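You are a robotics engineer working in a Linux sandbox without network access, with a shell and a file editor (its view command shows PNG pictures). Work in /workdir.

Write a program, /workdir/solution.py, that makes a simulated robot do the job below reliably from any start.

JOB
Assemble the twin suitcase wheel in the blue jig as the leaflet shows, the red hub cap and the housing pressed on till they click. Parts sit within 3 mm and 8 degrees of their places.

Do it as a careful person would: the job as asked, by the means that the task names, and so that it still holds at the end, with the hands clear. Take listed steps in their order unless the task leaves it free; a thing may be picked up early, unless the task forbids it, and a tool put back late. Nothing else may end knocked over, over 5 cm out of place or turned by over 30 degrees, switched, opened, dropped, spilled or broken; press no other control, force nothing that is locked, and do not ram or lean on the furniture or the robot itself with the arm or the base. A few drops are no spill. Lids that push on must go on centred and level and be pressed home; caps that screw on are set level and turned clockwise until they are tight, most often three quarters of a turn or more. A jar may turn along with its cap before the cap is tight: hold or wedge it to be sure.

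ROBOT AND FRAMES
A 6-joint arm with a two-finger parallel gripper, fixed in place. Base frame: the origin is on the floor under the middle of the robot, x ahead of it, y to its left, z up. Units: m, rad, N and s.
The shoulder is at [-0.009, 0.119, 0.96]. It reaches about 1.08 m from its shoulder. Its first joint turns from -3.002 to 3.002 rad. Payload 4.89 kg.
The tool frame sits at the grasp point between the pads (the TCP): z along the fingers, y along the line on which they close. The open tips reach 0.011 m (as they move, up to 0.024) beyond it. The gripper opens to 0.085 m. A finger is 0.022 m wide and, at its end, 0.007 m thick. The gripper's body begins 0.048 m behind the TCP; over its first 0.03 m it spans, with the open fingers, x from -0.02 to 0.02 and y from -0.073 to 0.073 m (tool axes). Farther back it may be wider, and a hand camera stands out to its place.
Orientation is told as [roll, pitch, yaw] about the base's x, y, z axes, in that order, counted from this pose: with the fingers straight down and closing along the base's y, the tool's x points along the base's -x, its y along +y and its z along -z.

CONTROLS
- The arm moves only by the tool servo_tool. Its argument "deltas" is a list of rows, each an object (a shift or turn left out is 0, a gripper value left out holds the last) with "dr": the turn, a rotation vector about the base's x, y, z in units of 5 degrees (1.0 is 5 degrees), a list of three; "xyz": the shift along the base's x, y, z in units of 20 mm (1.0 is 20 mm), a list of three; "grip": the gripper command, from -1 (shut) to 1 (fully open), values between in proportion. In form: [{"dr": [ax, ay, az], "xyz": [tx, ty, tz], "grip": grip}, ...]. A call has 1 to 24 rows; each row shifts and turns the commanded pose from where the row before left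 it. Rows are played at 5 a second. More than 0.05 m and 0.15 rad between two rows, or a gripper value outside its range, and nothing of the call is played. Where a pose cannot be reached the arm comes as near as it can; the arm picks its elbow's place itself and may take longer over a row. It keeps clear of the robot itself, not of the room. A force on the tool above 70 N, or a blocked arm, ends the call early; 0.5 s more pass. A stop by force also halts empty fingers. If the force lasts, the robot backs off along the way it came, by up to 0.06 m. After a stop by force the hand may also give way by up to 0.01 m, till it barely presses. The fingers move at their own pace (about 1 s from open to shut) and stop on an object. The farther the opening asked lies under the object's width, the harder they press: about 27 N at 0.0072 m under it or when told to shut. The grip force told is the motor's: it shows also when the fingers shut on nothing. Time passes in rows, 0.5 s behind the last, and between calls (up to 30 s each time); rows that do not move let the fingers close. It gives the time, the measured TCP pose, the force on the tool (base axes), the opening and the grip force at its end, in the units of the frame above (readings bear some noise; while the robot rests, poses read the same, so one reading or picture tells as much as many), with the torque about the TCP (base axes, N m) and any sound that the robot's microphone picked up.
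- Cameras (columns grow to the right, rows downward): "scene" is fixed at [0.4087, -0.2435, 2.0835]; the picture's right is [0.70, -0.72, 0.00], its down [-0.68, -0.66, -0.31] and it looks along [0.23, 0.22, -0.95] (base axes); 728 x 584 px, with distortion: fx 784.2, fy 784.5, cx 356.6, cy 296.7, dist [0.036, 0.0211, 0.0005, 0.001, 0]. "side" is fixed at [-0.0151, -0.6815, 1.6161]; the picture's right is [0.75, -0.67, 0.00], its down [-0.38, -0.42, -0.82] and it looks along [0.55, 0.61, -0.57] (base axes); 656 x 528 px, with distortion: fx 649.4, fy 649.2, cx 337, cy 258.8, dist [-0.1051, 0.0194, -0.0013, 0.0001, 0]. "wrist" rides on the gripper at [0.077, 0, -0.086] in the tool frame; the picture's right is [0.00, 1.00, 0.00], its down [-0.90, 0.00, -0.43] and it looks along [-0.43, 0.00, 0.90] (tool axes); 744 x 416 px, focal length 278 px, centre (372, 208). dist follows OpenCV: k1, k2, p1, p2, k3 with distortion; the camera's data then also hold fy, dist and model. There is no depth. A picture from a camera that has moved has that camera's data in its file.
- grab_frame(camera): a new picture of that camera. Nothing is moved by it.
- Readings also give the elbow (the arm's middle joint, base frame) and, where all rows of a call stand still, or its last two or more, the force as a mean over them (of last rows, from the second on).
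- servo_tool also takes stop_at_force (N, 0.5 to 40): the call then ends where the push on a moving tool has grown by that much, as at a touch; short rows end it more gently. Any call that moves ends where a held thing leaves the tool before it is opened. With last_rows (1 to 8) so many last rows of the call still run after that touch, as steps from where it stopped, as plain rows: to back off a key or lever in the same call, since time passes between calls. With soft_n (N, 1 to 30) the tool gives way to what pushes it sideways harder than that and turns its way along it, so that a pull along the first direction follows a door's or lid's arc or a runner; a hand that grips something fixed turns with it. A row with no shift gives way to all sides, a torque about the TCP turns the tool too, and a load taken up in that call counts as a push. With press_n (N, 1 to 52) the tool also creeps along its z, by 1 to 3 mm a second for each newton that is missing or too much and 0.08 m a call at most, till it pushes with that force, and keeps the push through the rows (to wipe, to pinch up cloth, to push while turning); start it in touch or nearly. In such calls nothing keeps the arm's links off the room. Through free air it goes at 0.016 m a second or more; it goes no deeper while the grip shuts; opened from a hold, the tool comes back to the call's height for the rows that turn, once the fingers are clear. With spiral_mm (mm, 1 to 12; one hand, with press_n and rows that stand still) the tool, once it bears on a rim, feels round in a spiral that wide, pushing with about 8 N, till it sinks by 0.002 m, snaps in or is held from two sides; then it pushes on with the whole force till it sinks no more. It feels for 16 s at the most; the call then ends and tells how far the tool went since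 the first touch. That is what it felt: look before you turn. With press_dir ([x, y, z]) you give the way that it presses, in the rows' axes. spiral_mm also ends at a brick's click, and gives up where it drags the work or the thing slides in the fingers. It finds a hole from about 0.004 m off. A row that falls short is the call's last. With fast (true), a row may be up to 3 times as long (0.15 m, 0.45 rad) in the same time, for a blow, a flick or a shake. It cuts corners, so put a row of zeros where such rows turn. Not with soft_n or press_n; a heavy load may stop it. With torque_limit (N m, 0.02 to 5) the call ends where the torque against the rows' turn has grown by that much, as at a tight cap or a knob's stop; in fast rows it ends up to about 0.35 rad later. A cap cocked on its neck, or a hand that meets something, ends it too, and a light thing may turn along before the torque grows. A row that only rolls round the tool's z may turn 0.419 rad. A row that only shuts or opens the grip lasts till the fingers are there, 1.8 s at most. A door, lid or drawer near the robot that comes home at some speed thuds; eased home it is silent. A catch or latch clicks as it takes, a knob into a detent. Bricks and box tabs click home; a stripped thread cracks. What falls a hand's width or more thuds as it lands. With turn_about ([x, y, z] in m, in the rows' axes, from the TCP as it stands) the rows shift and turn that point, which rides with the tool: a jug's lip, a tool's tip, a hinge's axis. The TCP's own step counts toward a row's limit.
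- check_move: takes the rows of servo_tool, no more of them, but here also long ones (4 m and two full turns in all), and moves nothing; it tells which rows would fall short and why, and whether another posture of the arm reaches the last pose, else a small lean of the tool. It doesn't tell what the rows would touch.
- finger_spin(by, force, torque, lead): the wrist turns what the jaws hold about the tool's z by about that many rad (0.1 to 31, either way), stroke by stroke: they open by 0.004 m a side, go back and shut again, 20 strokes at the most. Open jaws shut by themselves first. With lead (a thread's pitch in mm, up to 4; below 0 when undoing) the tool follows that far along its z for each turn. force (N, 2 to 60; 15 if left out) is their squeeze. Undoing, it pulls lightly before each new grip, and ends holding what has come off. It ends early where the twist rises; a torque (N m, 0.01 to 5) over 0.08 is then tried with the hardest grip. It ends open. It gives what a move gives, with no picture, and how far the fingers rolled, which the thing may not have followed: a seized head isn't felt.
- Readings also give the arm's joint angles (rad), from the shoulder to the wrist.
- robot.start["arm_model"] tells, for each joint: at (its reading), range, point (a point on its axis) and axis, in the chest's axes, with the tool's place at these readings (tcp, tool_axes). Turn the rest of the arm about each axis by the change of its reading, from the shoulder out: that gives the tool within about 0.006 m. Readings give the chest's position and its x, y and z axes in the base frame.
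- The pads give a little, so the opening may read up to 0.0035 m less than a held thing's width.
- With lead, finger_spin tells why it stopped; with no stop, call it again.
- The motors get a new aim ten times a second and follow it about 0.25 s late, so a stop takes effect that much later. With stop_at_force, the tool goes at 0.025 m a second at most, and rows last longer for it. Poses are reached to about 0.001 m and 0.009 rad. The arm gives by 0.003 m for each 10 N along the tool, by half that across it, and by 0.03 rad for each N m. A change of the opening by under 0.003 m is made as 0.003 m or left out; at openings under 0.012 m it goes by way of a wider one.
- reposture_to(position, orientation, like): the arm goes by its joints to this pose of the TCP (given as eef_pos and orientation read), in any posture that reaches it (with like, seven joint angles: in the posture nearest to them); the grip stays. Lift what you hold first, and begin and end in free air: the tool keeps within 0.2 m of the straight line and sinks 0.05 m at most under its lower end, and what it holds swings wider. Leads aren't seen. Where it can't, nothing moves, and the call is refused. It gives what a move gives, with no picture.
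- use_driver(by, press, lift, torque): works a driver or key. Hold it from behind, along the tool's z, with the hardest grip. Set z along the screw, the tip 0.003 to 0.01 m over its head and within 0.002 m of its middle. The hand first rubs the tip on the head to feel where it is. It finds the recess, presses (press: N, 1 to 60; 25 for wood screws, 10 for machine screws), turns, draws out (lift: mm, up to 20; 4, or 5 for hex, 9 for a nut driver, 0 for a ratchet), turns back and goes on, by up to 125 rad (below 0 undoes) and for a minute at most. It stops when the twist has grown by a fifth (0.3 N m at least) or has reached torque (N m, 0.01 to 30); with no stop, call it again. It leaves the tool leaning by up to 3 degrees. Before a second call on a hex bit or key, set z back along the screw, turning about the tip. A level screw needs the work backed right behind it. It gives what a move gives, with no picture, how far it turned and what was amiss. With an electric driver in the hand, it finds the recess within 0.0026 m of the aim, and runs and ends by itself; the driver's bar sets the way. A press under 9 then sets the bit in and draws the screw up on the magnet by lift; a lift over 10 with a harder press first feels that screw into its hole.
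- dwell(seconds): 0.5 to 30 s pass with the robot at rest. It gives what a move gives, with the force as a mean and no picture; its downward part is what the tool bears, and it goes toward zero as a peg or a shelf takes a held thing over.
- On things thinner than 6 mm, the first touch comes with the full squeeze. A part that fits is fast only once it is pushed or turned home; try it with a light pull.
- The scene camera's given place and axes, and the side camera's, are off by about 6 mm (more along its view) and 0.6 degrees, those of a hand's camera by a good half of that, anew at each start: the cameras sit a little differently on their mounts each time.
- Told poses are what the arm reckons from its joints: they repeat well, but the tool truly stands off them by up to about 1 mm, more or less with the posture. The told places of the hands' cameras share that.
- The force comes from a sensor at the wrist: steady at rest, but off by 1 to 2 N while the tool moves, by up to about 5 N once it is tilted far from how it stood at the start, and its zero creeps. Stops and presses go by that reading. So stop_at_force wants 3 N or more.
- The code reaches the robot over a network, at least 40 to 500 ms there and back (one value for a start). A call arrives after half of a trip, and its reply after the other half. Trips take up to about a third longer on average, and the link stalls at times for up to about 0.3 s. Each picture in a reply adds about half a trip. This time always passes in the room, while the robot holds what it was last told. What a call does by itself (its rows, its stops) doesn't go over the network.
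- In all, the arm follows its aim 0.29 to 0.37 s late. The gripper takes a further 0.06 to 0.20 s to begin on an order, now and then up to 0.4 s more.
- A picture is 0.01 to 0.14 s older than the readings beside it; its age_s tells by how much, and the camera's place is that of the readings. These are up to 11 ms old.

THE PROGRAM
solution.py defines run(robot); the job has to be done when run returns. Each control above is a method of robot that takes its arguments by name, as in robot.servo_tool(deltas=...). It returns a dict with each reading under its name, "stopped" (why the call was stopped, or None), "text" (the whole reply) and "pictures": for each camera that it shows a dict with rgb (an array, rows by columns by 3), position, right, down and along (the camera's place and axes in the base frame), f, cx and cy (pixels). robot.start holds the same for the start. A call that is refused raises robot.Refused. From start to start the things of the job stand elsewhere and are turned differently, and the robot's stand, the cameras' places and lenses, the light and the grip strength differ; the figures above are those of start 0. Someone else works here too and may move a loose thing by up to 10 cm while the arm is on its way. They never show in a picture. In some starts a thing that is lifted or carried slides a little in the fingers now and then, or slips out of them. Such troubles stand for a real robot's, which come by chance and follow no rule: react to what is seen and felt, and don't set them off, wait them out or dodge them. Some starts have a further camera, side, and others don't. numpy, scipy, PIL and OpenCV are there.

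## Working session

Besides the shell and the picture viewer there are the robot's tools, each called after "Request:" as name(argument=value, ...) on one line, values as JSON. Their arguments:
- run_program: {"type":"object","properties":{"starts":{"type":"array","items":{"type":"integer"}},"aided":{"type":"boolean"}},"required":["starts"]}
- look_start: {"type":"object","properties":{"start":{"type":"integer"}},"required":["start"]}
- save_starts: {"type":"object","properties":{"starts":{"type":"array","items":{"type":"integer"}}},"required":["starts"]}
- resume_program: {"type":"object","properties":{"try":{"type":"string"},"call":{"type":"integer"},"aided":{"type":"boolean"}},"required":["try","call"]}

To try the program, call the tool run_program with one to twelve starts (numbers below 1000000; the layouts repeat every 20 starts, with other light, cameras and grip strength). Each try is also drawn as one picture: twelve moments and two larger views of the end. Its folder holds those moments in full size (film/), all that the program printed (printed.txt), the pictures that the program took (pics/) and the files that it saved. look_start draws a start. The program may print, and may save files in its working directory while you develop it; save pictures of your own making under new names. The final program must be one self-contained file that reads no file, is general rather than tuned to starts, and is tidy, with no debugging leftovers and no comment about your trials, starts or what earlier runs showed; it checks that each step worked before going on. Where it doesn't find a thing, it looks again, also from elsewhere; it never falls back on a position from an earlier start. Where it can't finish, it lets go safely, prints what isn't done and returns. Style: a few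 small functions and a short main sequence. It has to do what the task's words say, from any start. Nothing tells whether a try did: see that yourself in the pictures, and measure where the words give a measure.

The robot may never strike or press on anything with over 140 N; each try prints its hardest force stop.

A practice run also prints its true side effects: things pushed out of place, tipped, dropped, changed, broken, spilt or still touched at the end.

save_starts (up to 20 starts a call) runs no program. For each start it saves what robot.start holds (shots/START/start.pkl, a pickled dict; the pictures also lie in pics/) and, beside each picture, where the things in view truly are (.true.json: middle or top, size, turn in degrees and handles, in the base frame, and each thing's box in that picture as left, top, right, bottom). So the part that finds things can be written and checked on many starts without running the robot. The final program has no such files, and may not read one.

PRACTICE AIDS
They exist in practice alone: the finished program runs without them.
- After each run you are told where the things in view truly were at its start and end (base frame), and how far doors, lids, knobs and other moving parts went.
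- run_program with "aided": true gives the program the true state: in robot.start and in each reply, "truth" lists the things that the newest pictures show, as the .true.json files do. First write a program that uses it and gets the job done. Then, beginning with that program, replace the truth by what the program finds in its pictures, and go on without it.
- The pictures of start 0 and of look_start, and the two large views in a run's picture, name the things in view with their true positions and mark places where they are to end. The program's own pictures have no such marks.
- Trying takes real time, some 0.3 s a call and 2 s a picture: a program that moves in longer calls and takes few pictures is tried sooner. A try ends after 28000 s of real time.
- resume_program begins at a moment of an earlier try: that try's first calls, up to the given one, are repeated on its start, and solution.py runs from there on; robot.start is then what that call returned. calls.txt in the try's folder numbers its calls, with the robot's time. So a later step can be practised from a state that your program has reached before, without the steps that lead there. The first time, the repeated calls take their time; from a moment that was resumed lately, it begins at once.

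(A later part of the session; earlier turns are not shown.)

```bash
cd /workdir; cat dev/vision.py
```

```text
"""Assemble the twin suitcase wheel in the blue jig, guided by the wrist camera.

Lengths are in mm, angles in degrees, and poses are 4x4 matrices. Things are located by
matching edge models of them to the pictures, both on the table and in the fingers.
"""
from contextlib import suppress
from dataclasses import dataclass
from functools import cache
from itertools import chain, product

import cv2
import numpy as np
from numpy.lib.stride_tricks import sliding_window_view
from numpy.linalg import inv, norm
from scipy.spatial import ConvexHull, cKDTree
from scipy.spatial.transform import Rotation


# ---------------------------------------------------------------- poses

DOWN = np.diag([-1.0, 1.0, -1.0, 1.0])  # the tool's axes with the fingers straight down


def pose(xyz=(0, 0, 0), yaw=0, pitch=0, roll=0):
    T = np.eye(4)
    T[:3, :3] = Rotation.from_euler('ZXY', [yaw, roll, pitch], degrees=True).as_matrix()
    T[:3, 3] = xyz
    return T


def apply(T, points):
    return np.asarray(points) @ T[:3, :3].T + T[:3, 3]


def nudge(x):
    """The pose made of the shift x[:3] and the rotation vector x[3:]."""
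    T = pose(x[:3])
    T[:3, :3] = Rotation.from_rotvec(x[3:], degrees=True).as_matrix()
    return T


def turn_of(T):
    return Rotation.from_matrix(T[:3, :3]).as_rotvec(degrees=True)


def angles_of(tool):
    """Yaw, pitch and roll of a tool pose; the pitch is its lean about the line on which it closes."""
    R = tool @ DOWN
    return np.degrees([np.arctan2(-R[0, 1], R[1, 1]), np.arctan2(-R[2, 0], R[2, 2]),
                       np.arctan2(R[2, 1], np.hypot(R[0, 1], R[1, 1]))])


def lowest(T, points):
    return apply(T, points)[:, 2].min()


# ---------------------------------------------------------------- edge models

def ring(radius, height, axis=2, at=(0, 0)):
    a = np.arange(32) * np.pi / 16
    return np.insert(np.c_[np.cos(a), np.sin(a)] * radius + at, axis, height, axis=1)


def turned(profile, axis=2, at=(0, 0)):
    return np.vstack([ring(radius, height, axis, at) for radius, height in profile])


def prism(outline, ends, axis=2):
    return np.vstack([np.insert(np.array(outline, float), axis, end, axis=1) for end in ends])


def box(xs, ys, zs):
    return np.array([(x, y, z) for x in xs for y in ys for z in zs], float)


class Shape:
    """A union of convex solids, with circles (points, normal) marked on its faces."""

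    def __init__(self, solids, circles=()):
        self.solids, self.corners, self.planes, edges = solids, np.vstack(solids), [], []
        for points in solids:
            hull = ConvexHull(points)
            self.planes.append(np.unique(hull.equations.round(4), axis=0))
            for i, neighbours in enumerate(hull.neighbors):
                for j in neighbours[neighbours > i]:
                    n1, n2 = hull.equations[[i, j], :3]
                    if n1 @ n2 < 0.9999:
                        a, b = points[np.intersect1d(hull.simplices[i], hull.simplices[j])]
                        edges.append((a, b, n1, n2, n1 @ n2 < 0.93))
        for points, normal in circles:
            edges += [(a, b, normal, normal, True) for a, b in zip(points, np.roll(points, 1, 0))]
        rows = []
        for a, b, *faces in edges:
            count = np.ceil(norm(b - a) / 1.5)
            for t in np.arange(0.5, count) / count:
                rows.append((a + t * (b - a), (b - a) / norm(b - a), *faces))
        self.points, self.tangents, self.face1, self.face2, self.sharp = map(np.array, zip(*rows))

    def meets(self, points, margin):
        return any((points @ planes[:, :3].T + planes[:, 3]).max(1).min() < margin for planes in self.planes)

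    def hides(self, points, eye):
        hidden = np.zeros(len(points), bool)
        for planes in self.planes:
            slope = (eye - points) @ planes[:, :3].T + 1e-9
            t = -(points @ planes[:, :3].T + planes[:, 3] + 0.08) / slope
            hidden |= np.where(slope < 0, t, 0).max(1) < np.where(slope > 0, t, 1).min(1)
        return hidden

    def outline(self, eye):
        """Indices of the edge points that are silhouettes or creases as seen from eye."""
        front1, front2 = (((eye - self.points) * n).sum(1) > 0 for n in (self.face1, self.face2))
        return np.flatnonzero((front1 != front2) | (self.sharp & front1))


def reach(width):
    """How far the fingertips stand beyond the TCP at this opening."""
    return np.sqrt(57.5 ** 2 - (width / 2 - 5.5) ** 2) - 33


def finger_shape(width):
    """The fingers as they block the camera's view."""
    tip, inner = reach(width), width / 2
    pad = box((-12, 12), (inner - 0.5, inner + 8), (tip - 40, tip + 0.5))
    links = np.vstack([box((-9, 9), (inner + 6, inner + 14), [tip - 6]),
                       box((-20, 20), (inner + 2, inner + 32), [tip - 40]),
                       box((-20, 20), (0, 75), [-70])])
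    return Shape([solid * (1, side, 1) for solid in (pad, links) for side in (-1, 1)])


@cache
def hand_points(width):
    """Points on the fingers, the palm, the camera and the wrist, in the tool's frame."""
    tip, inner = reach(width), width / 2
    finger = np.vstack([box((-11, -4, 4, 11), (inner, inner + 7), (tip, tip - 8, tip - 18)),
                        box((-20, 20), [inner + 30], (tip - 40, -55))])
    return np.vstack([finger, finger * (1, -1, 1), box((-20, 0, 20), (-10, 10), [-48]),
                      box((60, 80, 100), (-30, 0, 30), (-70, -100)),
                      turned([(42, -80), (42, -115), (45, -150), (55, -240)])[::4]])


# ---------------------------------------------------------------- the jig and the parts

FULL, HALF, ROUND = range(-180, 180, 10), range(-90, 90, 10), range(1)


@dataclass
class Rest:
    """A way for a thing to lie."""
    tilt: np.ndarray
    yaws: range                 # the turns about the vertical that look different
    colour: str
    spots: np.ndarray           # points of the thing that show that colour
    raised: float = 0           # the height of what it lies on
    slack: float = 0            # how far askew it may be let go to come to lie so
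    regrips: int = 0            # how often it has to be laid down anew from there


@dataclass
class Grip:
    """A way to take a thing. The pads close along the y axis of its frame."""
    frame: np.ndarray
    width: float
    depth: float = 4            # how far the fingertips pass the frame's origin
    aside: float = 0


@dataclass
class Thing:
    name: str
    shape: Shape
    rests: list                 # the first is how it is laid out for the job
    grips: list = ()            # the first is the one for putting it on
    axis: int = None            # the axis about which it is round
    flip: np.ndarray = None     # a half turn that leaves it looking the same
    decoy: 'Thing' = None       # a larger thing that is easily taken for it
    least: float = 0.56         # the least quality of a fit that shows it
    play: float = 8             # how far it may slide in the fingers and still be put on

    def turns(self, step):
        """Turns that leave it looking the same."""
        spins = [np.eye(4)] if self.axis is None else [nudge(a * np.eye(6)[3 + self.axis]) for a in range(0, 360, step)]
        return spins + [self.flip @ spin for spin in spins if self.flip is not None]


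JIG = Thing('jig', Shape(
    [box((-39.6, 39.6), (-57.5, 61.6), (0.9, 9.2)),
     turned([(18.75, 9.2), (18.75, 20.9)]),
     turned([(4.76, 9.2), (4.76, 54.1)], at=(0, 30.7))]
    + [turned([(4.3, 9.2), (4.3, 12.2)], at=(x, y)) for x in (-30.4, 30.4) for y in (-47.8, 51.9)]
    + [prism([(11, 9.2), (11 + s * 18.8, 9.2), (11 + s * 18.8, 33.3), (11 + s * 15, 33.3), (11, 18.4)],
             (-36.3, -28.5), axis=1) for s in (-1, 1)],
    [(ring(11.5, 20.9), (0, 0, 1))]),
    [Rest(pose(), range(-180, 180, 5), 'blue', box((-33, -15, 15, 33), (-38, -15, 15, 42), [9]), 0.9)])

WHEEL = Thing(
    'wheel', Shape([turned([(20, -6), (24.5, -5), (24.5, 5), (20, 6)])],
                   [(ring(r, s * h), (0, 0, s)) for r, h in ((20, 6.05), (9.5, 6.5), (4.25, 6.5)) for s in (-1, 1)]),
    [Rest(pose(), ROUND, 'light', ring(14, 3), 0.5, slack=35),
     Rest(pose(roll=30), FULL, 'light', ring(14, 3)),
     Rest(pose(roll=60), FULL, 'light', ring(14, 3)),
     Rest(pose(roll=90), HALF, 'dark', box(range(-12, 13, 4), [21], (-2, 2)))],
    [Grip(pose(yaw=-90), 49.5, 4.5)], axis=2)

PIN_SPOTS = np.vstack([box((-5, 0, 5), [-8], [3]), box([0], [-3], range(10, 50, 4))])
PIN = Thing(
    'axle pin', Shape([turned([(11, 0), (11, 6)]), turned([(3.75, 6), (3.75, 49), (2.5, 52)])]),
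    [Rest(pose(), ROUND, 'light', ring(7.5, 6), slack=15),
     Rest(pose(roll=-99.2), FULL, 'light', PIN_SPOTS, slack=20, regrips=1),
     Rest(pose(roll=-65), FULL, 'light', PIN_SPOTS),
     Rest(pose(roll=-130), FULL, 'light', PIN_SPOTS)],
    [Grip(pose((0, 0, z), -90), width, 8) for z, width in ((36, 8), (24, 8), (3, 22))],
    axis=2, decoy=WHEEL, least=0.42, play=15)

CAP = Thing(
    'hub cap', Shape([turned([(10.75, 0), (10.75, 8.3), (10.5, 9.1), (10, 9.8), (9.2, 10.4), (8, 10.8)])],
                     [(ring(4.2, 0), (0, 0, -1))]),
    [Rest(pose(), ROUND, 'red', ring(7, 5), slack=30),
     Rest(pose(roll=90), FULL, 'red', ring(7, 5), slack=8, regrips=1),
     Rest(pose(roll=180), ROUND, 'red', ring(7, 5), slack=30, regrips=2)],
    [Grip(pose((0, 0, 5), -90), 21.5, 3)], axis=2)

FORK_SPOTS = np.vstack([ring(8, 0), ring(9, 0, at=(8, -20)), ring(12, -33, 1, (11, 0))])
FORK = Thing(
    'fork', Shape([turned([(11, -5.5), (11, 5.5)]),
                   prism([(-9.9, -2), (9.9, -2), (25.2, -29.5), (-3.2, -29.5)], (-5.4, 5.4)),
                   turned([(16, -29.4), (16, -37)], 1, (11, 0)),
                   turned([(5, -37), (5, -60.3), (3.3, -64)], 1, (11, 0))],
                  [(ring(4.2, s * 5.5), (0, 0, s)) for s in (-1, 1)]),
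    [Rest(pose(), FULL, 'dark', FORK_SPOTS, 12),
     Rest(pose(pitch=-20, roll=-5), FULL, 'dark', FORK_SPOTS, slack=40),
     Rest(pose(pitch=30, roll=-20), FULL, 'dark', FORK_SPOTS, slack=17),
     Rest(pose(pitch=-90, roll=10), FULL, 'dark', FORK_SPOTS, slack=8, regrips=1),
     Rest(pose(pitch=90, roll=-28), FULL, 'dark', FORK_SPOTS, slack=8, regrips=1),
     Rest(pose(pitch=-160, roll=-5), FULL, 'dark', FORK_SPOTS, slack=40, regrips=2),
     Rest(pose(pitch=150, roll=-20), FULL, 'dark', FORK_SPOTS, slack=17, regrips=2)]
    + [Rest(pose(pitch=pitch, roll=roll), FULL, 'dark', FORK_SPOTS)
       for pitch, roll in ((-55, 5), (-125, 5), (55, 5), (125, 5),
                           *product(range(-180, 180, 45), (-45, 30)))],
    [Grip(pose((11, -33.2, 0), -90, roll=roll), 32, 4, -2.8) for roll in range(0, 360, 30)]
    + [Grip(pose((11, -33.2, z), yaw), 7.6) for z in (-12, 12) for yaw in (0, 180)])

BEARING = Thing(
    'thrust bearing', Shape([turned([(r, a), (r, b)], 1)
                             for r, a, b in ((16.5, -5, -2.35), (16.2, -2.35, 2.35), (16.5, 2.35, 5))],
                            [(ring(6.25, s * 5, 1), (0, s, 0)) for s in (-1, 1)]),
    [Rest(pose(), HALF, 'glint', box(range(-9, 10, 3), (-3, 3), [15]), 6),
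     Rest(pose(), HALF, 'light', box(range(-9, 10, 3), (-3.7, 3.7), [15]), slack=4),
     Rest(pose(roll=-90), ROUND, 'light', ring(11, -5, 1), slack=30, regrips=1),
     Rest(pose(roll=-45), FULL, 'light', ring(11, -5, 1))],
    [Grip(pose(yaw=-90), 33, 5, -5)], axis=1, flip=pose(yaw=180))

HOUSING_SPOTS = box((-17, 0, 17), (-4, -15, -27), (-16, 16))
HOUSING = Thing(
    'housing', Shape([prism([(-19.1, 0), (19.1, 0), (22.8, -27), (-22.8, -27)], (-19.4, 19.4)),
                      box((-29, 29), (-31, -27), (-20, 20))],
                     [(ring(5.5, 0, 1), (0, 1, 0))]),
    [Rest(pose(), FULL, 'dark', HOUSING_SPOTS, slack=20),
     Rest(pose(roll=-90), HALF, 'dark', HOUSING_SPOTS, slack=20, regrips=1),
     Rest(pose(roll=90), HALF, 'dark', HOUSING_SPOTS, slack=20, regrips=1),
     Rest(pose(pitch=90, roll=-20), FULL, 'dark', HOUSING_SPOTS, slack=10, regrips=1)]
    + [Rest(pose(pitch=pitch, roll=roll), FULL, 'dark', HOUSING_SPOTS)
       for pitch, roll in (*product((0, 90), (-60, 30, 60)), (0, -30), *product((-35, 35), (-35, 0, 35)))],
    [Grip(pose((0, -14, 0), -90), 45, 8), Grip(pose((0, -29, 0), -90), 58, 8),
     Grip(pose((0, -14, 0), roll=90), 39)]
    + [Grip(pose((0, -15.5, 0), yaw), 31) for yaw in (0, 180)],
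    flip=pose(pitch=180))


# ---------------------------------------------------------------- pictures

def tints(rgb):
    """Brightness, redness and blueness, as logarithms."""
    r, g, b = np.log(cv2.GaussianBlur(rgb.astype(np.float32), (0, 0), 0.8) + 6).transpose(2, 0, 1)
    return np.dstack([g, r - g, b - g])


def table_tint(rgb):
    tint = tints(rgb)
    return np.median(tint[(tint[..., 1] > 0.04) & (tint[..., 2] < -0.1)], axis=0)


def colour_masks(rgb, table):
    bright, red, blue = (tints(rgb) - table).transpose(2, 0, 1)
    around = tints(cv2.medianBlur(rgb, 51)) - table
    on_board = (around[..., 0] < -0.2) & (abs(around[..., 1]) < 0.1) & (around[..., 2] > 0.07)
    grey = (abs(red + 0.19) < 0.08) & (abs(blue - 0.3) < 0.13)
    masks = {'light': grey & (bright > -0.45), 'dark': grey & (bright < -0.3),
             'glint': on_board & (bright > around[..., 0] + 0.25),
             'red': red > 0.45, 'blue': (blue > 0.5) & (red < -0.25),
             'wood': (abs(red) < 0.09) & (abs(blue - 0.07) < 0.2),
             'table': (abs(red) < 0.06) & (abs(blue) < 0.1) & (bright > -0.3)}
    return {name: mask.astype(np.float32) for name, mask in masks.items()}


def edge_maps(image):
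    """How clearly an edge runs across each of eight directions, from 0 to 1."""
    gx, gy = (cv2.Sobel(image, cv2.CV_32F, *d) / 8 for d in ((1, 0), (0, 1)))
    across = np.array([norm(gx * np.cos(a) + gy * np.sin(a), axis=2) for a in np.arange(8) * np.pi / 8])
    clear = np.maximum(across - np.roll(across, 4, axis=0), 0)
    return np.array([cv2.dilate(c / (c + 0.15), np.ones((2, 2))) for c in clear.astype(np.float32)])


class View:
    """A wrist picture, with the fingers and other known things as (shape, pose) blockers."""

    def __init__(self, picture, tool, width, table, mount, blockers=()):
        self.rgb, self.tool = picture['rgb'], tool
        self.focal, self.centre = picture['f'], np.array([picture['cx'], picture['cy']])
        self.camera = pose(np.array(picture['position']) * 1000)
        self.camera[:3, :3] = np.c_[picture['right'], picture['down'], picture['along']]
        self.camera = self.camera @ mount
        self.blockers = [(finger_shape(width), tool), *blockers]
        self.image = cv2.GaussianBlur(np.sqrt(self.rgb.astype(np.float32) + 4), (0, 0), 0.7)
        self.masks = colour_masks(self.rgb, table)

    def project(self, points):
        q = apply(inv(self.camera), points)
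        return self.centre + self.focal * q[:, :2] / np.maximum(q[:, 2:], 1)

    def index(self, pixels):
        return np.clip(pixels, 0, 2 * self.centre - 1).round().astype(int)

    def shows(self, colour, points):
        """At which of these points the picture has that colour."""
        pixels = self.project(points)
        u, v = self.index(pixels).T
        return (self.masks[colour][v, u] > 0) & (abs(pixels - self.centre) < self.centre).all(1)

    def on_level(self, pixel, z):
        ray = self.camera[:3, :3] @ np.append((pixel - self.centre) / self.focal, 1)
        return self.camera[:3, 3] + ray * (z - self.camera[2, 3]) / ray[2]

    def covered(self, things):
        """The pixels taken up by some (shape, pose) pairs."""
        mask = np.zeros(self.rgb.shape[:2], np.float32)
        for shape, T in things:
            for solid in shape.solids:
                cv2.fillConvexPoly(mask, cv2.convexHull(self.project(apply(T, solid)).astype(np.int32)), 1)
        return cv2.dilate(mask, np.ones((5, 5)))

    def edges(self, shape, T, rough=False):
        """The edge points of a shape that this view shows, their pixels and their normals."""
        eye = self.camera[:3, 3]
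        i = shape.outline(apply(inv(T), eye))
        i, blockers = (i[::len(i) // 120 + 1], self.blockers[:1]) if rough else (i, self.blockers)
        for other, place in [(shape, T), *blockers]:
            i = i[~other.hides(apply(inv(place) @ T, shape.points[i]), apply(inv(place), eye))]
        pixels = self.project(apply(T, shape.points[i]))
        along = self.project(apply(T, shape.points[i] + 0.1 * shape.tangents[i])) - pixels
        normals = along[:, ::-1] * (1, -1) / norm(along, axis=1, keepdims=True)
        inside = (abs(pixels - self.centre) < self.centre - 4).all(1)
        return shape.points[i][inside], pixels[inside], normals[inside]

    def match(self, shape, T, span):
        """Pair the shape's edge points with picture edges up to span pixels away."""
        points, pixels, normals = self.edges(shape, T)
        if not len(points):
            return points, pixels, normals, np.zeros(0)
        steps, profile = np.arange(-span - 1, span + 1.01, 0.25), 0
        for side in (-1, 0, 1):
            q = (pixels + side * normals[:, ::-1] * (1, -1))[:, None] + steps[:, None] * normals[:, None]
            profile += cv2.remap(self.image, q.astype(np.float32), None, cv2.INTER_CUBIC,
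                                 borderMode=cv2.BORDER_REPLICATE) / 3
        slope, steps = norm(profile[:, 4:] - profile[:, :-4], axis=2), steps[3:-3]
        peaks = slope[:, 1:-1] * (slope[:, 1:-1] >= np.maximum(slope[:, :-2], slope[:, 2:]))
        best = (np.sqrt(peaks) * np.exp(-0.5 * (steps / span) ** 2)).argmax(1)
        weights = np.clip(peaks[np.arange(len(best)), best] / 0.6 - 0.2, 0, 1)
        return points, pixels + steps[best, None] * normals, normals, weights


@dataclass
class Fit:
    pose: np.ndarray
    mount: np.ndarray           # the correction of the cameras, if one was asked for
    quality: float              # the share of the shape's edges that the pictures bear out
    evidence: float             # grows with that share and with their number


def fit(views, shape, guess, frame, freedom, spans=(5, 3, 2, 1.5), mount_freedom=(), apparent=()):
    """Refine a pose by the shifts and turns of frame, each held back by its freedom.

    Where the views disagree, the first edges are looked for at the pose that is apparent in each.
    """
    stiffness = 1 / (np.r_[freedom, mount_freedom] + 1e-4) ** 2
    cameras, x = [view.camera for view in views], np.zeros(len(stiffness))

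    def state(x):
        mount = nudge(x[6:]) if len(x) > 6 else np.eye(4)
        for view, camera in zip(views, cameras):
            view.camera = camera @ mount
        return frame @ nudge(x[:6]) @ inv(frame) @ guess, mount

    def errors(x):
        T = state(x)[0]
        return np.concatenate([((view.project(apply(T, points)) - pixels) * normals).sum(1)
                               for view, (points, pixels, normals, _) in zip(views, matches)])

    for span in spans:
        poses, apparent = apparent or [state(x)[0]] * len(views), ()
        matches = [view.match(shape, T, span) for view, T in zip(views, poses)]
        weights, error = np.concatenate([match[3] for match in matches]), errors(x)
        slopes = np.array([(errors(x + 1e-4 * e) - error) / 1e-4 for e in np.eye(len(x))])
        for _ in range(4):
            weighted = slopes * weights / (1 + (3 * error / span) ** 2)
            x -= np.linalg.solve(weighted @ slopes.T + np.diag(stiffness), weighted @ error + stiffness * x)
            error = errors(x)
    quality = (weights * (abs(error) < 0.8)).sum() / max(len(error), 30)
    return Fit(*state(x), quality, quality ** 4 * len(error))


def colour_peaks(view, paint, ground, level, radius):
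    """Places on a level where a colour gathers in a patch, with bare ground round it."""
    size = radius * view.focal / (view.camera[2, 3] - level)
    crowded = (cv2.blur(ground, (int(2.5 * size),) * 2) < 0.25).astype(np.uint8)
    bulky = cv2.dilate(crowded, np.ones((int(1.8 * size),) * 2))
    gathered = cv2.GaussianBlur(paint * (1 - bulky), (0, 0), size / 3)
    for _ in range(12):
        _, height, _, pixel = cv2.minMaxLoc(gathered)
        if height < 0.05:
            break
        cv2.circle(gathered, pixel, int(0.8 * size), 0, -1)
        yield view.on_level(pixel, level)


def lying(shape, rest):
    """The pose of a thing at rest, in a frame on the table under its spots."""
    x, y, _ = apply(rest.tilt, rest.spots).mean(0)
    return pose((-x, -y, rest.raised - lowest(rest.tilt, shape.corners))) @ rest.tilt


def surroundings(shape, T):
    """Points on the table just outside a thing."""
    grid = box(range(-80, 81, 5), range(-80, 81, 5), [0])
    gap = cKDTree(apply(T, shape.points)[:, :2]).query(grid[:, :2])[0]
    return grid[(gap > 5) & (gap < 10)]


@dataclass
class Sighting:
    score: float
    rest: Rest
    pose: np.ndarray

    @property
    def place(self):
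        return apply(self.pose, self.rest.spots).mean(0)


def best_first(found):
    return sorted(found, key=lambda sighting: -sighting.score)


def sightings(view, thing, rests, table_z, near=None):
    """Likely poses of a thing in a view, judged by its edges, colour and surroundings."""
    shape, decoy, known = thing.shape, thing.decoy, list(view.blockers)
    if decoy:
        known += [(decoy.shape, seen.pose) for seen in sightings(view, decoy, decoy.rests[:1], table_z)
                  if seen.score > 0.7]
    free = 1 - view.covered(pair for pair in known if pair[0] is not JIG.shape)
    ground = np.maximum(view.masks['wood'], 0.7 * view.covered(known))
    edges, pad, found = edge_maps(view.image), 60, []
    for rest in rests:
        paint, at_rest = view.masks[rest.colour] * free, lying(shape, rest)
        maps = np.pad(np.concatenate([edges, [paint, ground]]), ((0, 0), (pad, pad), (pad, pad)))
        level = table_z + apply(at_rest, rest.spots)[:, 2].mean()
        around = surroundings(shape, at_rest)
        radius = norm(around, axis=1).max()
        for peak in colour_peaks(view, paint, ground, level, radius):
            if near is not None and norm(peak[:2] - near[:2]) > 50:
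                continue
            half = min(int(max(8, 0.45 * radius) * view.focal / norm(peak - view.camera[:3, 3])), pad)
            windows = sliding_window_view(maps, (2 * half + 1,) * 2, axis=(1, 2))

            def mean_of(layer, pixels):
                u, v = (view.index(pixels) + pad - half).T
                return windows[layer, v, u].mean(0)

            tries = []
            for yaw in rest.yaws:
                foot = pose((*peak[:2], table_z), yaw)
                T = foot @ at_rest
                colour = mean_of(8, view.project(apply(T, rest.spots)))
                if colour.max() < 0.4:
                    continue
                _, pixels, normals = view.edges(shape, T, rough=True)
                if len(pixels) < 25:
                    continue
                halo = apply(foot, around)
                halo = halo[~shape.hides(apply(inv(T), halo), apply(inv(T), view.camera[:3, 3]))]
                bare = np.minimum(1, mean_of(9, view.project(halo)) / 0.85)
                layers = np.round(np.arctan2(normals[:, 1], normals[:, 0]) * 8 / np.pi).astype(int) % 8
                score = mean_of(layers, pixels) * np.sqrt(colour) * bare
                shift = np.array(np.unravel_index(score.argmax(), score.shape))[::-1] - half
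                moved = view.on_level(view.project([peak])[0] + shift, level) - peak
                tries.append(Sighting(score.max(), rest, pose(moved) @ T))
            found += best_first(tries)[:1]
    return best_first(found)


def fits_near(views, thing, table_z, near):
    """Fits of a thing to close views, both lying at rest and in any pose at any height."""
    for view in views:
        for seen in sightings(view, thing, thing.rests, table_z, near)[:4]:
            freedom = (10, 10, 0.5, 0, 0, 0 if seen.rest.yaws == ROUND else 10)
            yield seen.rest, 1.25, fit(views, thing.shape, seen.pose, pose(seen.place), freedom, (8, 5, 3, 2, 1.5))
            for raised in (0, 12, 30):
                frame = seen.pose.copy()
                frame[:3, 3] = view.on_level(view.project([seen.place])[0], seen.place[2] + raised)
                freedom = [10, 10, 10] + [15 * (axis != thing.axis) for axis in range(3)]
                yield seen.rest, 1, fit(views, thing.shape, pose(frame[:3, 3] - seen.place) @ seen.pose, frame,
                                        freedom, (10, 8, 6, 5, 4, 3, 3, 2, 2, 1.5))


def hole_shade(views, T):
    """How light the cap's hole looks beside its rim. Its outline alone doesn't tell which end is open."""
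    shades = []
    for view in views:
        eye = apply(inv(T), view.camera[:3, 3])
        if eye[2] < -0.15 * norm(eye):
            hole, rim = (view.index(view.project(apply(T, ring(radius, 0)))).T for radius in (1.5, 7.5))
            shades.append(view.image[hole[1], hole[0], 0].mean() / np.median(view.image[rim[1], rim[0], 0]))
    return min(shades, default=0.96)
```

```bash
cd /workdir; sed -n 1,340p dev/robot.py
```

```text
# ---------------------------------------------------------------- the arm

class Trouble(Exception):
    """Something that keeps a step from being done."""
    weight = 1                  # how much patience it uses up


class Missing(Trouble):
    """A thing that is nowhere to be seen."""
    weight = 15


class Stuck(Trouble):
    """A part that lies where the fingers don't fit round it."""
    weight = 4


class TooFar(Trouble):
    """A pose that the arm does not reach."""


def rows_between(start, goal, count):
    """Servo rows that change a tool's place and its angles evenly."""
    shift, turn = (goal - start)[:3, 3], angles_of(goal) - angles_of(start)
    way = [pose(start[:3, 3] + shift * t, *(angles_of(start) + turn * t)) @ DOWN for t in np.linspace(0, 1, count + 1)]
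    return [{'xyz': ((b - a)[:3, 3] / 20).tolist(), 'dr': (turn_of(b @ inv(a)) / 5).tolist()}
            for a, b in zip(way, way[1:])]


def upright(tool):
    """The tool's pose with most of its lean taken out."""
    yaw, pitch, roll = angles_of(tool)
    return pose(tool[:3, 3], yaw, np.clip(pitch, -26, 26), roll) @ DOWN


def forearm_height(tool):
    """How high the forearm ends; it dips as the hand leans away from the arm's base."""
    x, y, z = apply(tool, (0, 0, -242)) - (60, 0, 0)
    heading = np.arctan2(y, x) - np.arcsin(133 / np.hypot(x, y))
    outward = tool[:2, 2] @ (np.cos(heading), np.sin(heading))
    return z - 100 * outward / np.hypot(outward, tool[2, 2])


class Arm:
    """The robot, with the pose it was last sent to and whether it has heard a snap."""

    def __init__(self, robot):
        self.robot, self.reading, self.snapped = robot, robot.start, False
        self.aim = self.tool

    @property
    def tool(self):
        T = pose(np.array(self.reading['eef_pos']) * 1000)
        T[:3, :3] = Rotation.from_euler('xyz', self.reading['orientation']).as_matrix()
        return T @ DOWN

    @property
    def width(self):
        return self.reading['gripper_width'] * 1000

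    def ask(self, control, **arguments):
        try:
            reply = getattr(self.robot, control)(**arguments)
        except self.robot.Refused as refusal:
            raise Trouble(f'a call was refused: {refusal}')
        heard = [line for line in reply['text'].splitlines() if line.startswith('heard')]
        self.snapped |= any('snap' in line or 'click' in line for line in heard)
        return reply

    def servo(self, rows, **options):
        self.reading = self.ask('servo_tool', deltas=rows, **options)
        if 'out of reach' in self.reading['text']:
            self.aim = self.tool
            raise TooFar('a pose is out of reach')
        return self.reading['stopped']

    def reaches(self, *goals):
        rows = [row for a, b in zip((self.aim, *goals), goals) for row in rows_between(a, b, 3)]
        return 'fall short' not in self.ask('check_move', deltas=rows)['text']

    def move(self, goal, step=30, touch=None):
        """Go straight to a pose, or only till the tool meets the force touch. Returns whether it met that."""
        shift, turn = norm((goal - self.aim)[:3, 3]), abs(angles_of(goal) - angles_of(self.aim)).sum()
        rows = rows_between(self.aim, goal, int(max(shift / step, turn / 8)) + 1)
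        for first in range(0, len(rows), 24):
            if stopped := self.servo(rows[first:first + 24], **({'stop_at_force': touch} if touch else {})):
                self.aim = self.tool
                if touch and 'force' in stopped:
                    return True
                raise Trouble(stopped)
        self.aim = goal.copy()
        if not touch:
            # The rows are relative, so in free air the reckoned aim is drawn toward the readings.
            self.aim[:3, 3] += 0.6 * (self.tool - goal)[:3, 3]
            self.aim[:3, :3] = nudge(np.r_[0, 0, 0, 0.3 * turn_of(self.tool @ inv(goal))])[:3, :3] @ goal[:3, :3]
        return False

    def settle(self, goal):
        for _ in range(4):
            self.move(goal)
            if norm((self.tool - goal)[:3, 3]) < 0.6:
                break

    def rise(self, z):
        if z > self.aim[2, 3] + 1:
            self.move(pose((0, 0, z - self.aim[2, 3])) @ self.aim, 15)

    def travel(self, goal, z):
        """Go up to height z, across with the hand nearly upright, and down to the goal."""
        self.rise(z)
        above = pose((0, 0, max(0, z - goal[2, 3]))) @ goal
        for leg, step in ((upright(self.aim), 30), (upright(above), 30), (above, 30), (goal, 15)):
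            if norm((leg - self.aim)[:3, 3]) > 2 or norm(turn_of(leg @ inv(self.aim))) > 2:
                self.move(leg, step)

    def grip(self, width):
        self.servo([{'grip': float(np.clip(width / 42.5 - 1, -1, 1))}])

    def press(self, way, forces, most):
        """Push harder and harder till a snap is heard or the tool has gone that far, then back off."""
        start = self.tool
        for force in forces:
            self.servo([{}] * 8, press_n=force, press_dir=way.tolist())
            if self.snapped or (self.tool - start)[:3, 3] @ way > most:
                break
        self.aim = self.tool
        self.move(pose(-(8 + 0.3 * force) * way) @ self.aim, 4)
        self.aim = self.tool

    def picture(self):
        self.reading = self.ask('dwell', seconds=0.5)
        return self.ask('grab_frame', camera='wrist')['pictures']['wrist']


# ---------------------------------------------------------------- finding things

class Bench:
    """What is known of the table: the jig, the steps done, the latest overviews, and what is held."""

    def __init__(self, arm):
        self.arm, self.table, self.mount = arm, None, np.eye(4)
        self.jig, self.fixed, self.overviews = pose((720, 60, 740)), [], {}
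        self.load, self.misses = None, []

    @property
    def z(self):
        return self.jig[2, 3]

    def look(self):
        picture = self.arm.picture()
        if self.table is None:
            self.table = table_tint(picture['rgb'])
        return View(picture, self.arm.tool, self.arm.width, self.table, self.mount, self.fixed)

    def look_from(self, tool):
        """Take a picture from a pose, with the fingers opened out of the way."""
        self.arm.rise(self.z + 105)
        if self.arm.width < 80:
            self.arm.grip(85)
        with suppress(TooFar):
            self.arm.travel(tool, max(tool[2, 3], self.z + 105))
        return self.look()

    def look_at(self, point, yaw, pitch, distance):
        tool = pose(yaw=yaw, pitch=pitch) @ DOWN
        sight = np.array((77, 0, -87)) + distance * np.array((-0.43, 0, 0.903))
        return self.look_from(pose(point - apply(tool, sight)) @ tool)

    def look_down(self, point, yaw=0, height=105):
        return self.look_from(pose((*point[:2], self.z + height), yaw) @ DOWN)

    def overview(self, offset):
        if offset not in self.overviews:
            self.overviews[offset] = self.look_down(self.jig[:2, 3] + offset, height=290)
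        return self.overviews[offset]

    def within_reach(self, point):
        return 300 < norm(point[:2]) < 980 and (point[:2] - self.jig[:2, 3] < (230, 420)).all()

    def meets(self, points, margin):
        return any(shape.meets(apply(inv(T), points), margin) for shape, T in self.fixed)

    def unclear(self, points, grounds, views=()):
        """The share of the points that aren't seen to be in free air, with bare ground behind them."""
        views = (*views, *self.overviews.values())
        return 1 - np.any([view.shows(ground, points) for view in views for ground in grounds], axis=0).mean()


BOARD = 13  # the height of the dark board, and of a wheel that lies flat
JIG_FREEDOM = (10, 10, 10, 0.05, 0.05, 5)
NEAR_VIEWS = [(-130, 120), (70, 120), (70, -170), (-130, -170)]
FAR_VIEWS = [(-250, -30), (-130, -380), (30, -380), (0, -30), (0, 300), (-130, 330)]


def candidates(bench, thing):
    """Places where a thing may be, best first; when they run out, it looks again and farther afield."""
    for offsets, rests, least, most in ((NEAR_VIEWS, thing.rests[:1], 0.6, 2), (NEAR_VIEWS, thing.rests, 0.4, 4),
                                        (FAR_VIEWS, thing.rests, 0.3, 6)):
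        tried = []
        for seen in best_first([seen for offset in offsets
                                for seen in sightings(bench.overview(offset), thing, rests, bench.z)]):
            new = all(norm(seen.place - other) > 30 for other in tried)
            if seen.score > least and len(tried) < most and new and bench.within_reach(seen.place):
                tried.append(seen.place)
                yield seen.place
        if least == 0.6:
            bench.overviews.clear()


def apparent_jig(view, table_z, guess):
    """Where the jig seems to be in one view, through a camera that sits a little off."""
    T = (sightings(view, JIG, JIG.rests, table_z, guess.place) or [guess])[0].pose
    return fit([view], JIG.shape, T, T, JIG_FREEDOM, (12, 8, 5, 3, 2)).pose


def find_jig(bench):
    """Locate the jig, and use it to measure how the wrist camera sits on its mount."""
    for place in candidates(bench, JIG):
        views = [bench.look_at(place + (0, 0, 11), 0, 0, 220)]
        found = sightings(views[0], JIG, JIG.rests, bench.z, place)
        if not found or found[0].score < 0.55:
            continue
        views += [bench.look_at(found[0].place + (0, 0, 11), yaw, pitch, 170)
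                  for yaw, pitch in ((90, 0), (60, -25), (0, -25), (-60, -25), (-90, 0))]
        jig = fit(views, JIG.shape, found[0].pose, found[0].pose, JIG_FREEDOM, (12, 10, 8, 5, 3, 2, 1.5, 1.5),
                  (4, 4, 4, 0.4, 0.4, 0.4), [apparent_jig(view, bench.z, found[0]) for view in views])
        if jig.quality > 0.58:
            bench.jig, bench.mount = jig.pose, jig.mount
            bench.fixed.append((JIG.shape, jig.pose))
            for view in bench.overviews.values():
                view.camera = view.camera @ jig.mount
                view.blockers += bench.fixed
            return
    raise Missing('the jig was not found')


def measure(bench, views, thing, near):
    """The pose of a loose thing that close views bear out best, or None if it isn't there."""
    best, most = None, 0
    for rest, trust, found in fits_near(views, thing, bench.z, near):
        colour = np.mean([view.shows(rest.colour, apply(found.pose, rest.spots)) for view in views])
        evidence = trust * found.evidence * np.sqrt(colour)
        sunk = bench.z - lowest(found.pose, thing.shape.corners)
        cores = apply(found.pose, [solid.mean(0) for solid in thing.shape.solids])
        clear = found.quality > max(thing.least, 0.82 / (1 + colour))
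        if evidence > most and clear and sunk < 4 and not bench.meets(cores, -2):
            best, most = pose((0, 0, max(0, sunk))) @ found.pose, evidence
    if thing is CAP and most and abs(best[2, 2]) < 0.7:
        return min(best, best @ pose((0, 0, 10.8), roll=180), key=lambda T: hole_shade(views, T))
    return best


def locate(bench, thing, hints):
    """Find a loose part and measure it from close by. Returns its pose and those views."""
    for place in chain(hints, candidates(bench, thing)):
        views = [bench.look_down(place - (40, 0, 0), yaw) for yaw in (80, 0, -80)]
        if (T := measure(bench, views, thing, place)) is not None:
            return T, views
    raise Missing(f'the {thing.name} was not found')


# ---------------------------------------------------------------- choosing a grasp

MOST_ROLL = 29  # how far the line on which the pads close may slope


@dataclass
class Grasp:
    thing: Thing
    width: float
    tool: np.ndarray            # where the tool takes the part
    held: np.ndarray            # the part's pose in the tool's frame
    final: bool                 # whether it can be put on in this grasp
    cost: float = 0


def way_down(grasp, gap=1):
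    """The best way to lay a held part down: its cost, and the tool's pose over a spot of the table."""
    thing, best = grasp.thing, (np.inf, None)
    hand = np.vstack([hand_points(grasp.width), hand_points(grasp.width + 14)])
    for rest, turn in product(thing.rests, thing.turns(180)):
        wanted = angles_of(rest.tilt @ turn @ inv(grasp.held))[1:]
        pitch, roll = np.clip(wanted, (-22, -15), (70, 15))
        askew = norm(wanted - (pitch, roll))
        cost = 1 + 1.5 * rest.regrips + askew / 60 + abs(pitch) / 300
        if askew < rest.slack and cost < best[0]:
            tool = pose(pitch=pitch, roll=roll) @ DOWN
            part = apply(tool @ grasp.held, thing.shape.corners)
            if lowest(tool, hand) > part[:, 2].min() + gap:
                best = cost, pose((*-part[:, :2].mean(0), -part[:, 2].min())) @ tool
    return best


def final_grasps(thing, T):
    grip = thing.grips[0]
    hold = grip.frame @ DOWN @ pose((grip.aside, 0, grip.depth - reach(grip.width)))
    return [Grasp(thing, grip.width, T @ turn @ hold, inv(hold), True) for turn in thing.turns(15)]


def other_grasps(thing, T):
    """Grasps that only serve to lay a part down better."""
    for turn, grip in product(thing.turns(30), thing.grips):
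        frame = T @ turn @ grip.frame @ DOWN
        yaw, _, roll = angles_of(frame)
        for pitch, aside, depth in product((-20, -10, 0, 15), (0, -3, 3, -6, 6, 8), range(5, -1, -1)):
            if abs(roll) < MOST_ROLL:
                tool = pose(frame[:3, 3], yaw, pitch, roll) @ DOWN @ pose((aside, 0, depth - reach(grip.width)))
                yield Grasp(thing, grip.width, tool, inv(tool) @ T @ turn, False,
                            abs(aside) / 40 + (5 - depth) ** 2 / 50)


def grasp_cost(bench, grasp, views):
    """How far from the seat a grasp leaves the part, and how awkward and cramped it is."""
    shape, (yaw, pitch, roll) = grasp.thing.shape, angles_of(grasp.tool)
    floor = lowest(grasp.tool @ grasp.held, shape.corners)
    hand = apply(grasp.tool, hand_points(grasp.width + 14))
    if (abs(yaw) > 140 or not -24 < pitch < 30 or abs(roll) > MOST_ROLL
            or lowest(grasp.tool, hand_points(grasp.width)) < floor + 0.8
            or shape.meets(apply(inv(grasp.held), hand_points(grasp.width + 4)), 0.5) or bench.meets(hand, 1)):
        return np.inf
    cost = grasp.cost + abs(yaw) / 400 + abs(roll) / 50
    toppling = 9 - (abs(pitch) + abs(roll)) / 15  # the last resort: take it aslant and set it down upright
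    cost += np.clip(yaw / 150, 0, 0.4) if grasp.final else min(way_down(grasp)[0], toppling)
    missed = sum(abs(apply(inv(miss), hand) - hand_points(grasp.width + 14)).max() < 70 for miss in bench.misses)
    cramped = bench.unclear(hand, ('wood', 'blue'), views)
    if (low := hand[:, 2] < bench.z + BOARD).any():
        cramped += bench.unclear(hand[low], ('table', 'blue'), views) / 2
    return cost + 4 * cramped + 0.7 * missed


def grasps_in_order(bench, thing, T, views):
    """The possible grasps of a part, best first. The ones that need a regrip are only rated when wanted."""
    def rated(grasps):
        return sorted(((grasp_cost(bench, grasp, views), grasp) for grasp in grasps), key=lambda pair: pair[0])

    yield from (grasp for cost, grasp in rated(final_grasps(thing, T)) if cost < 1)
    yield from (grasp for cost, grasp in rated(chain(final_grasps(thing, T), other_grasps(thing, T))) if cost < np.inf)
```

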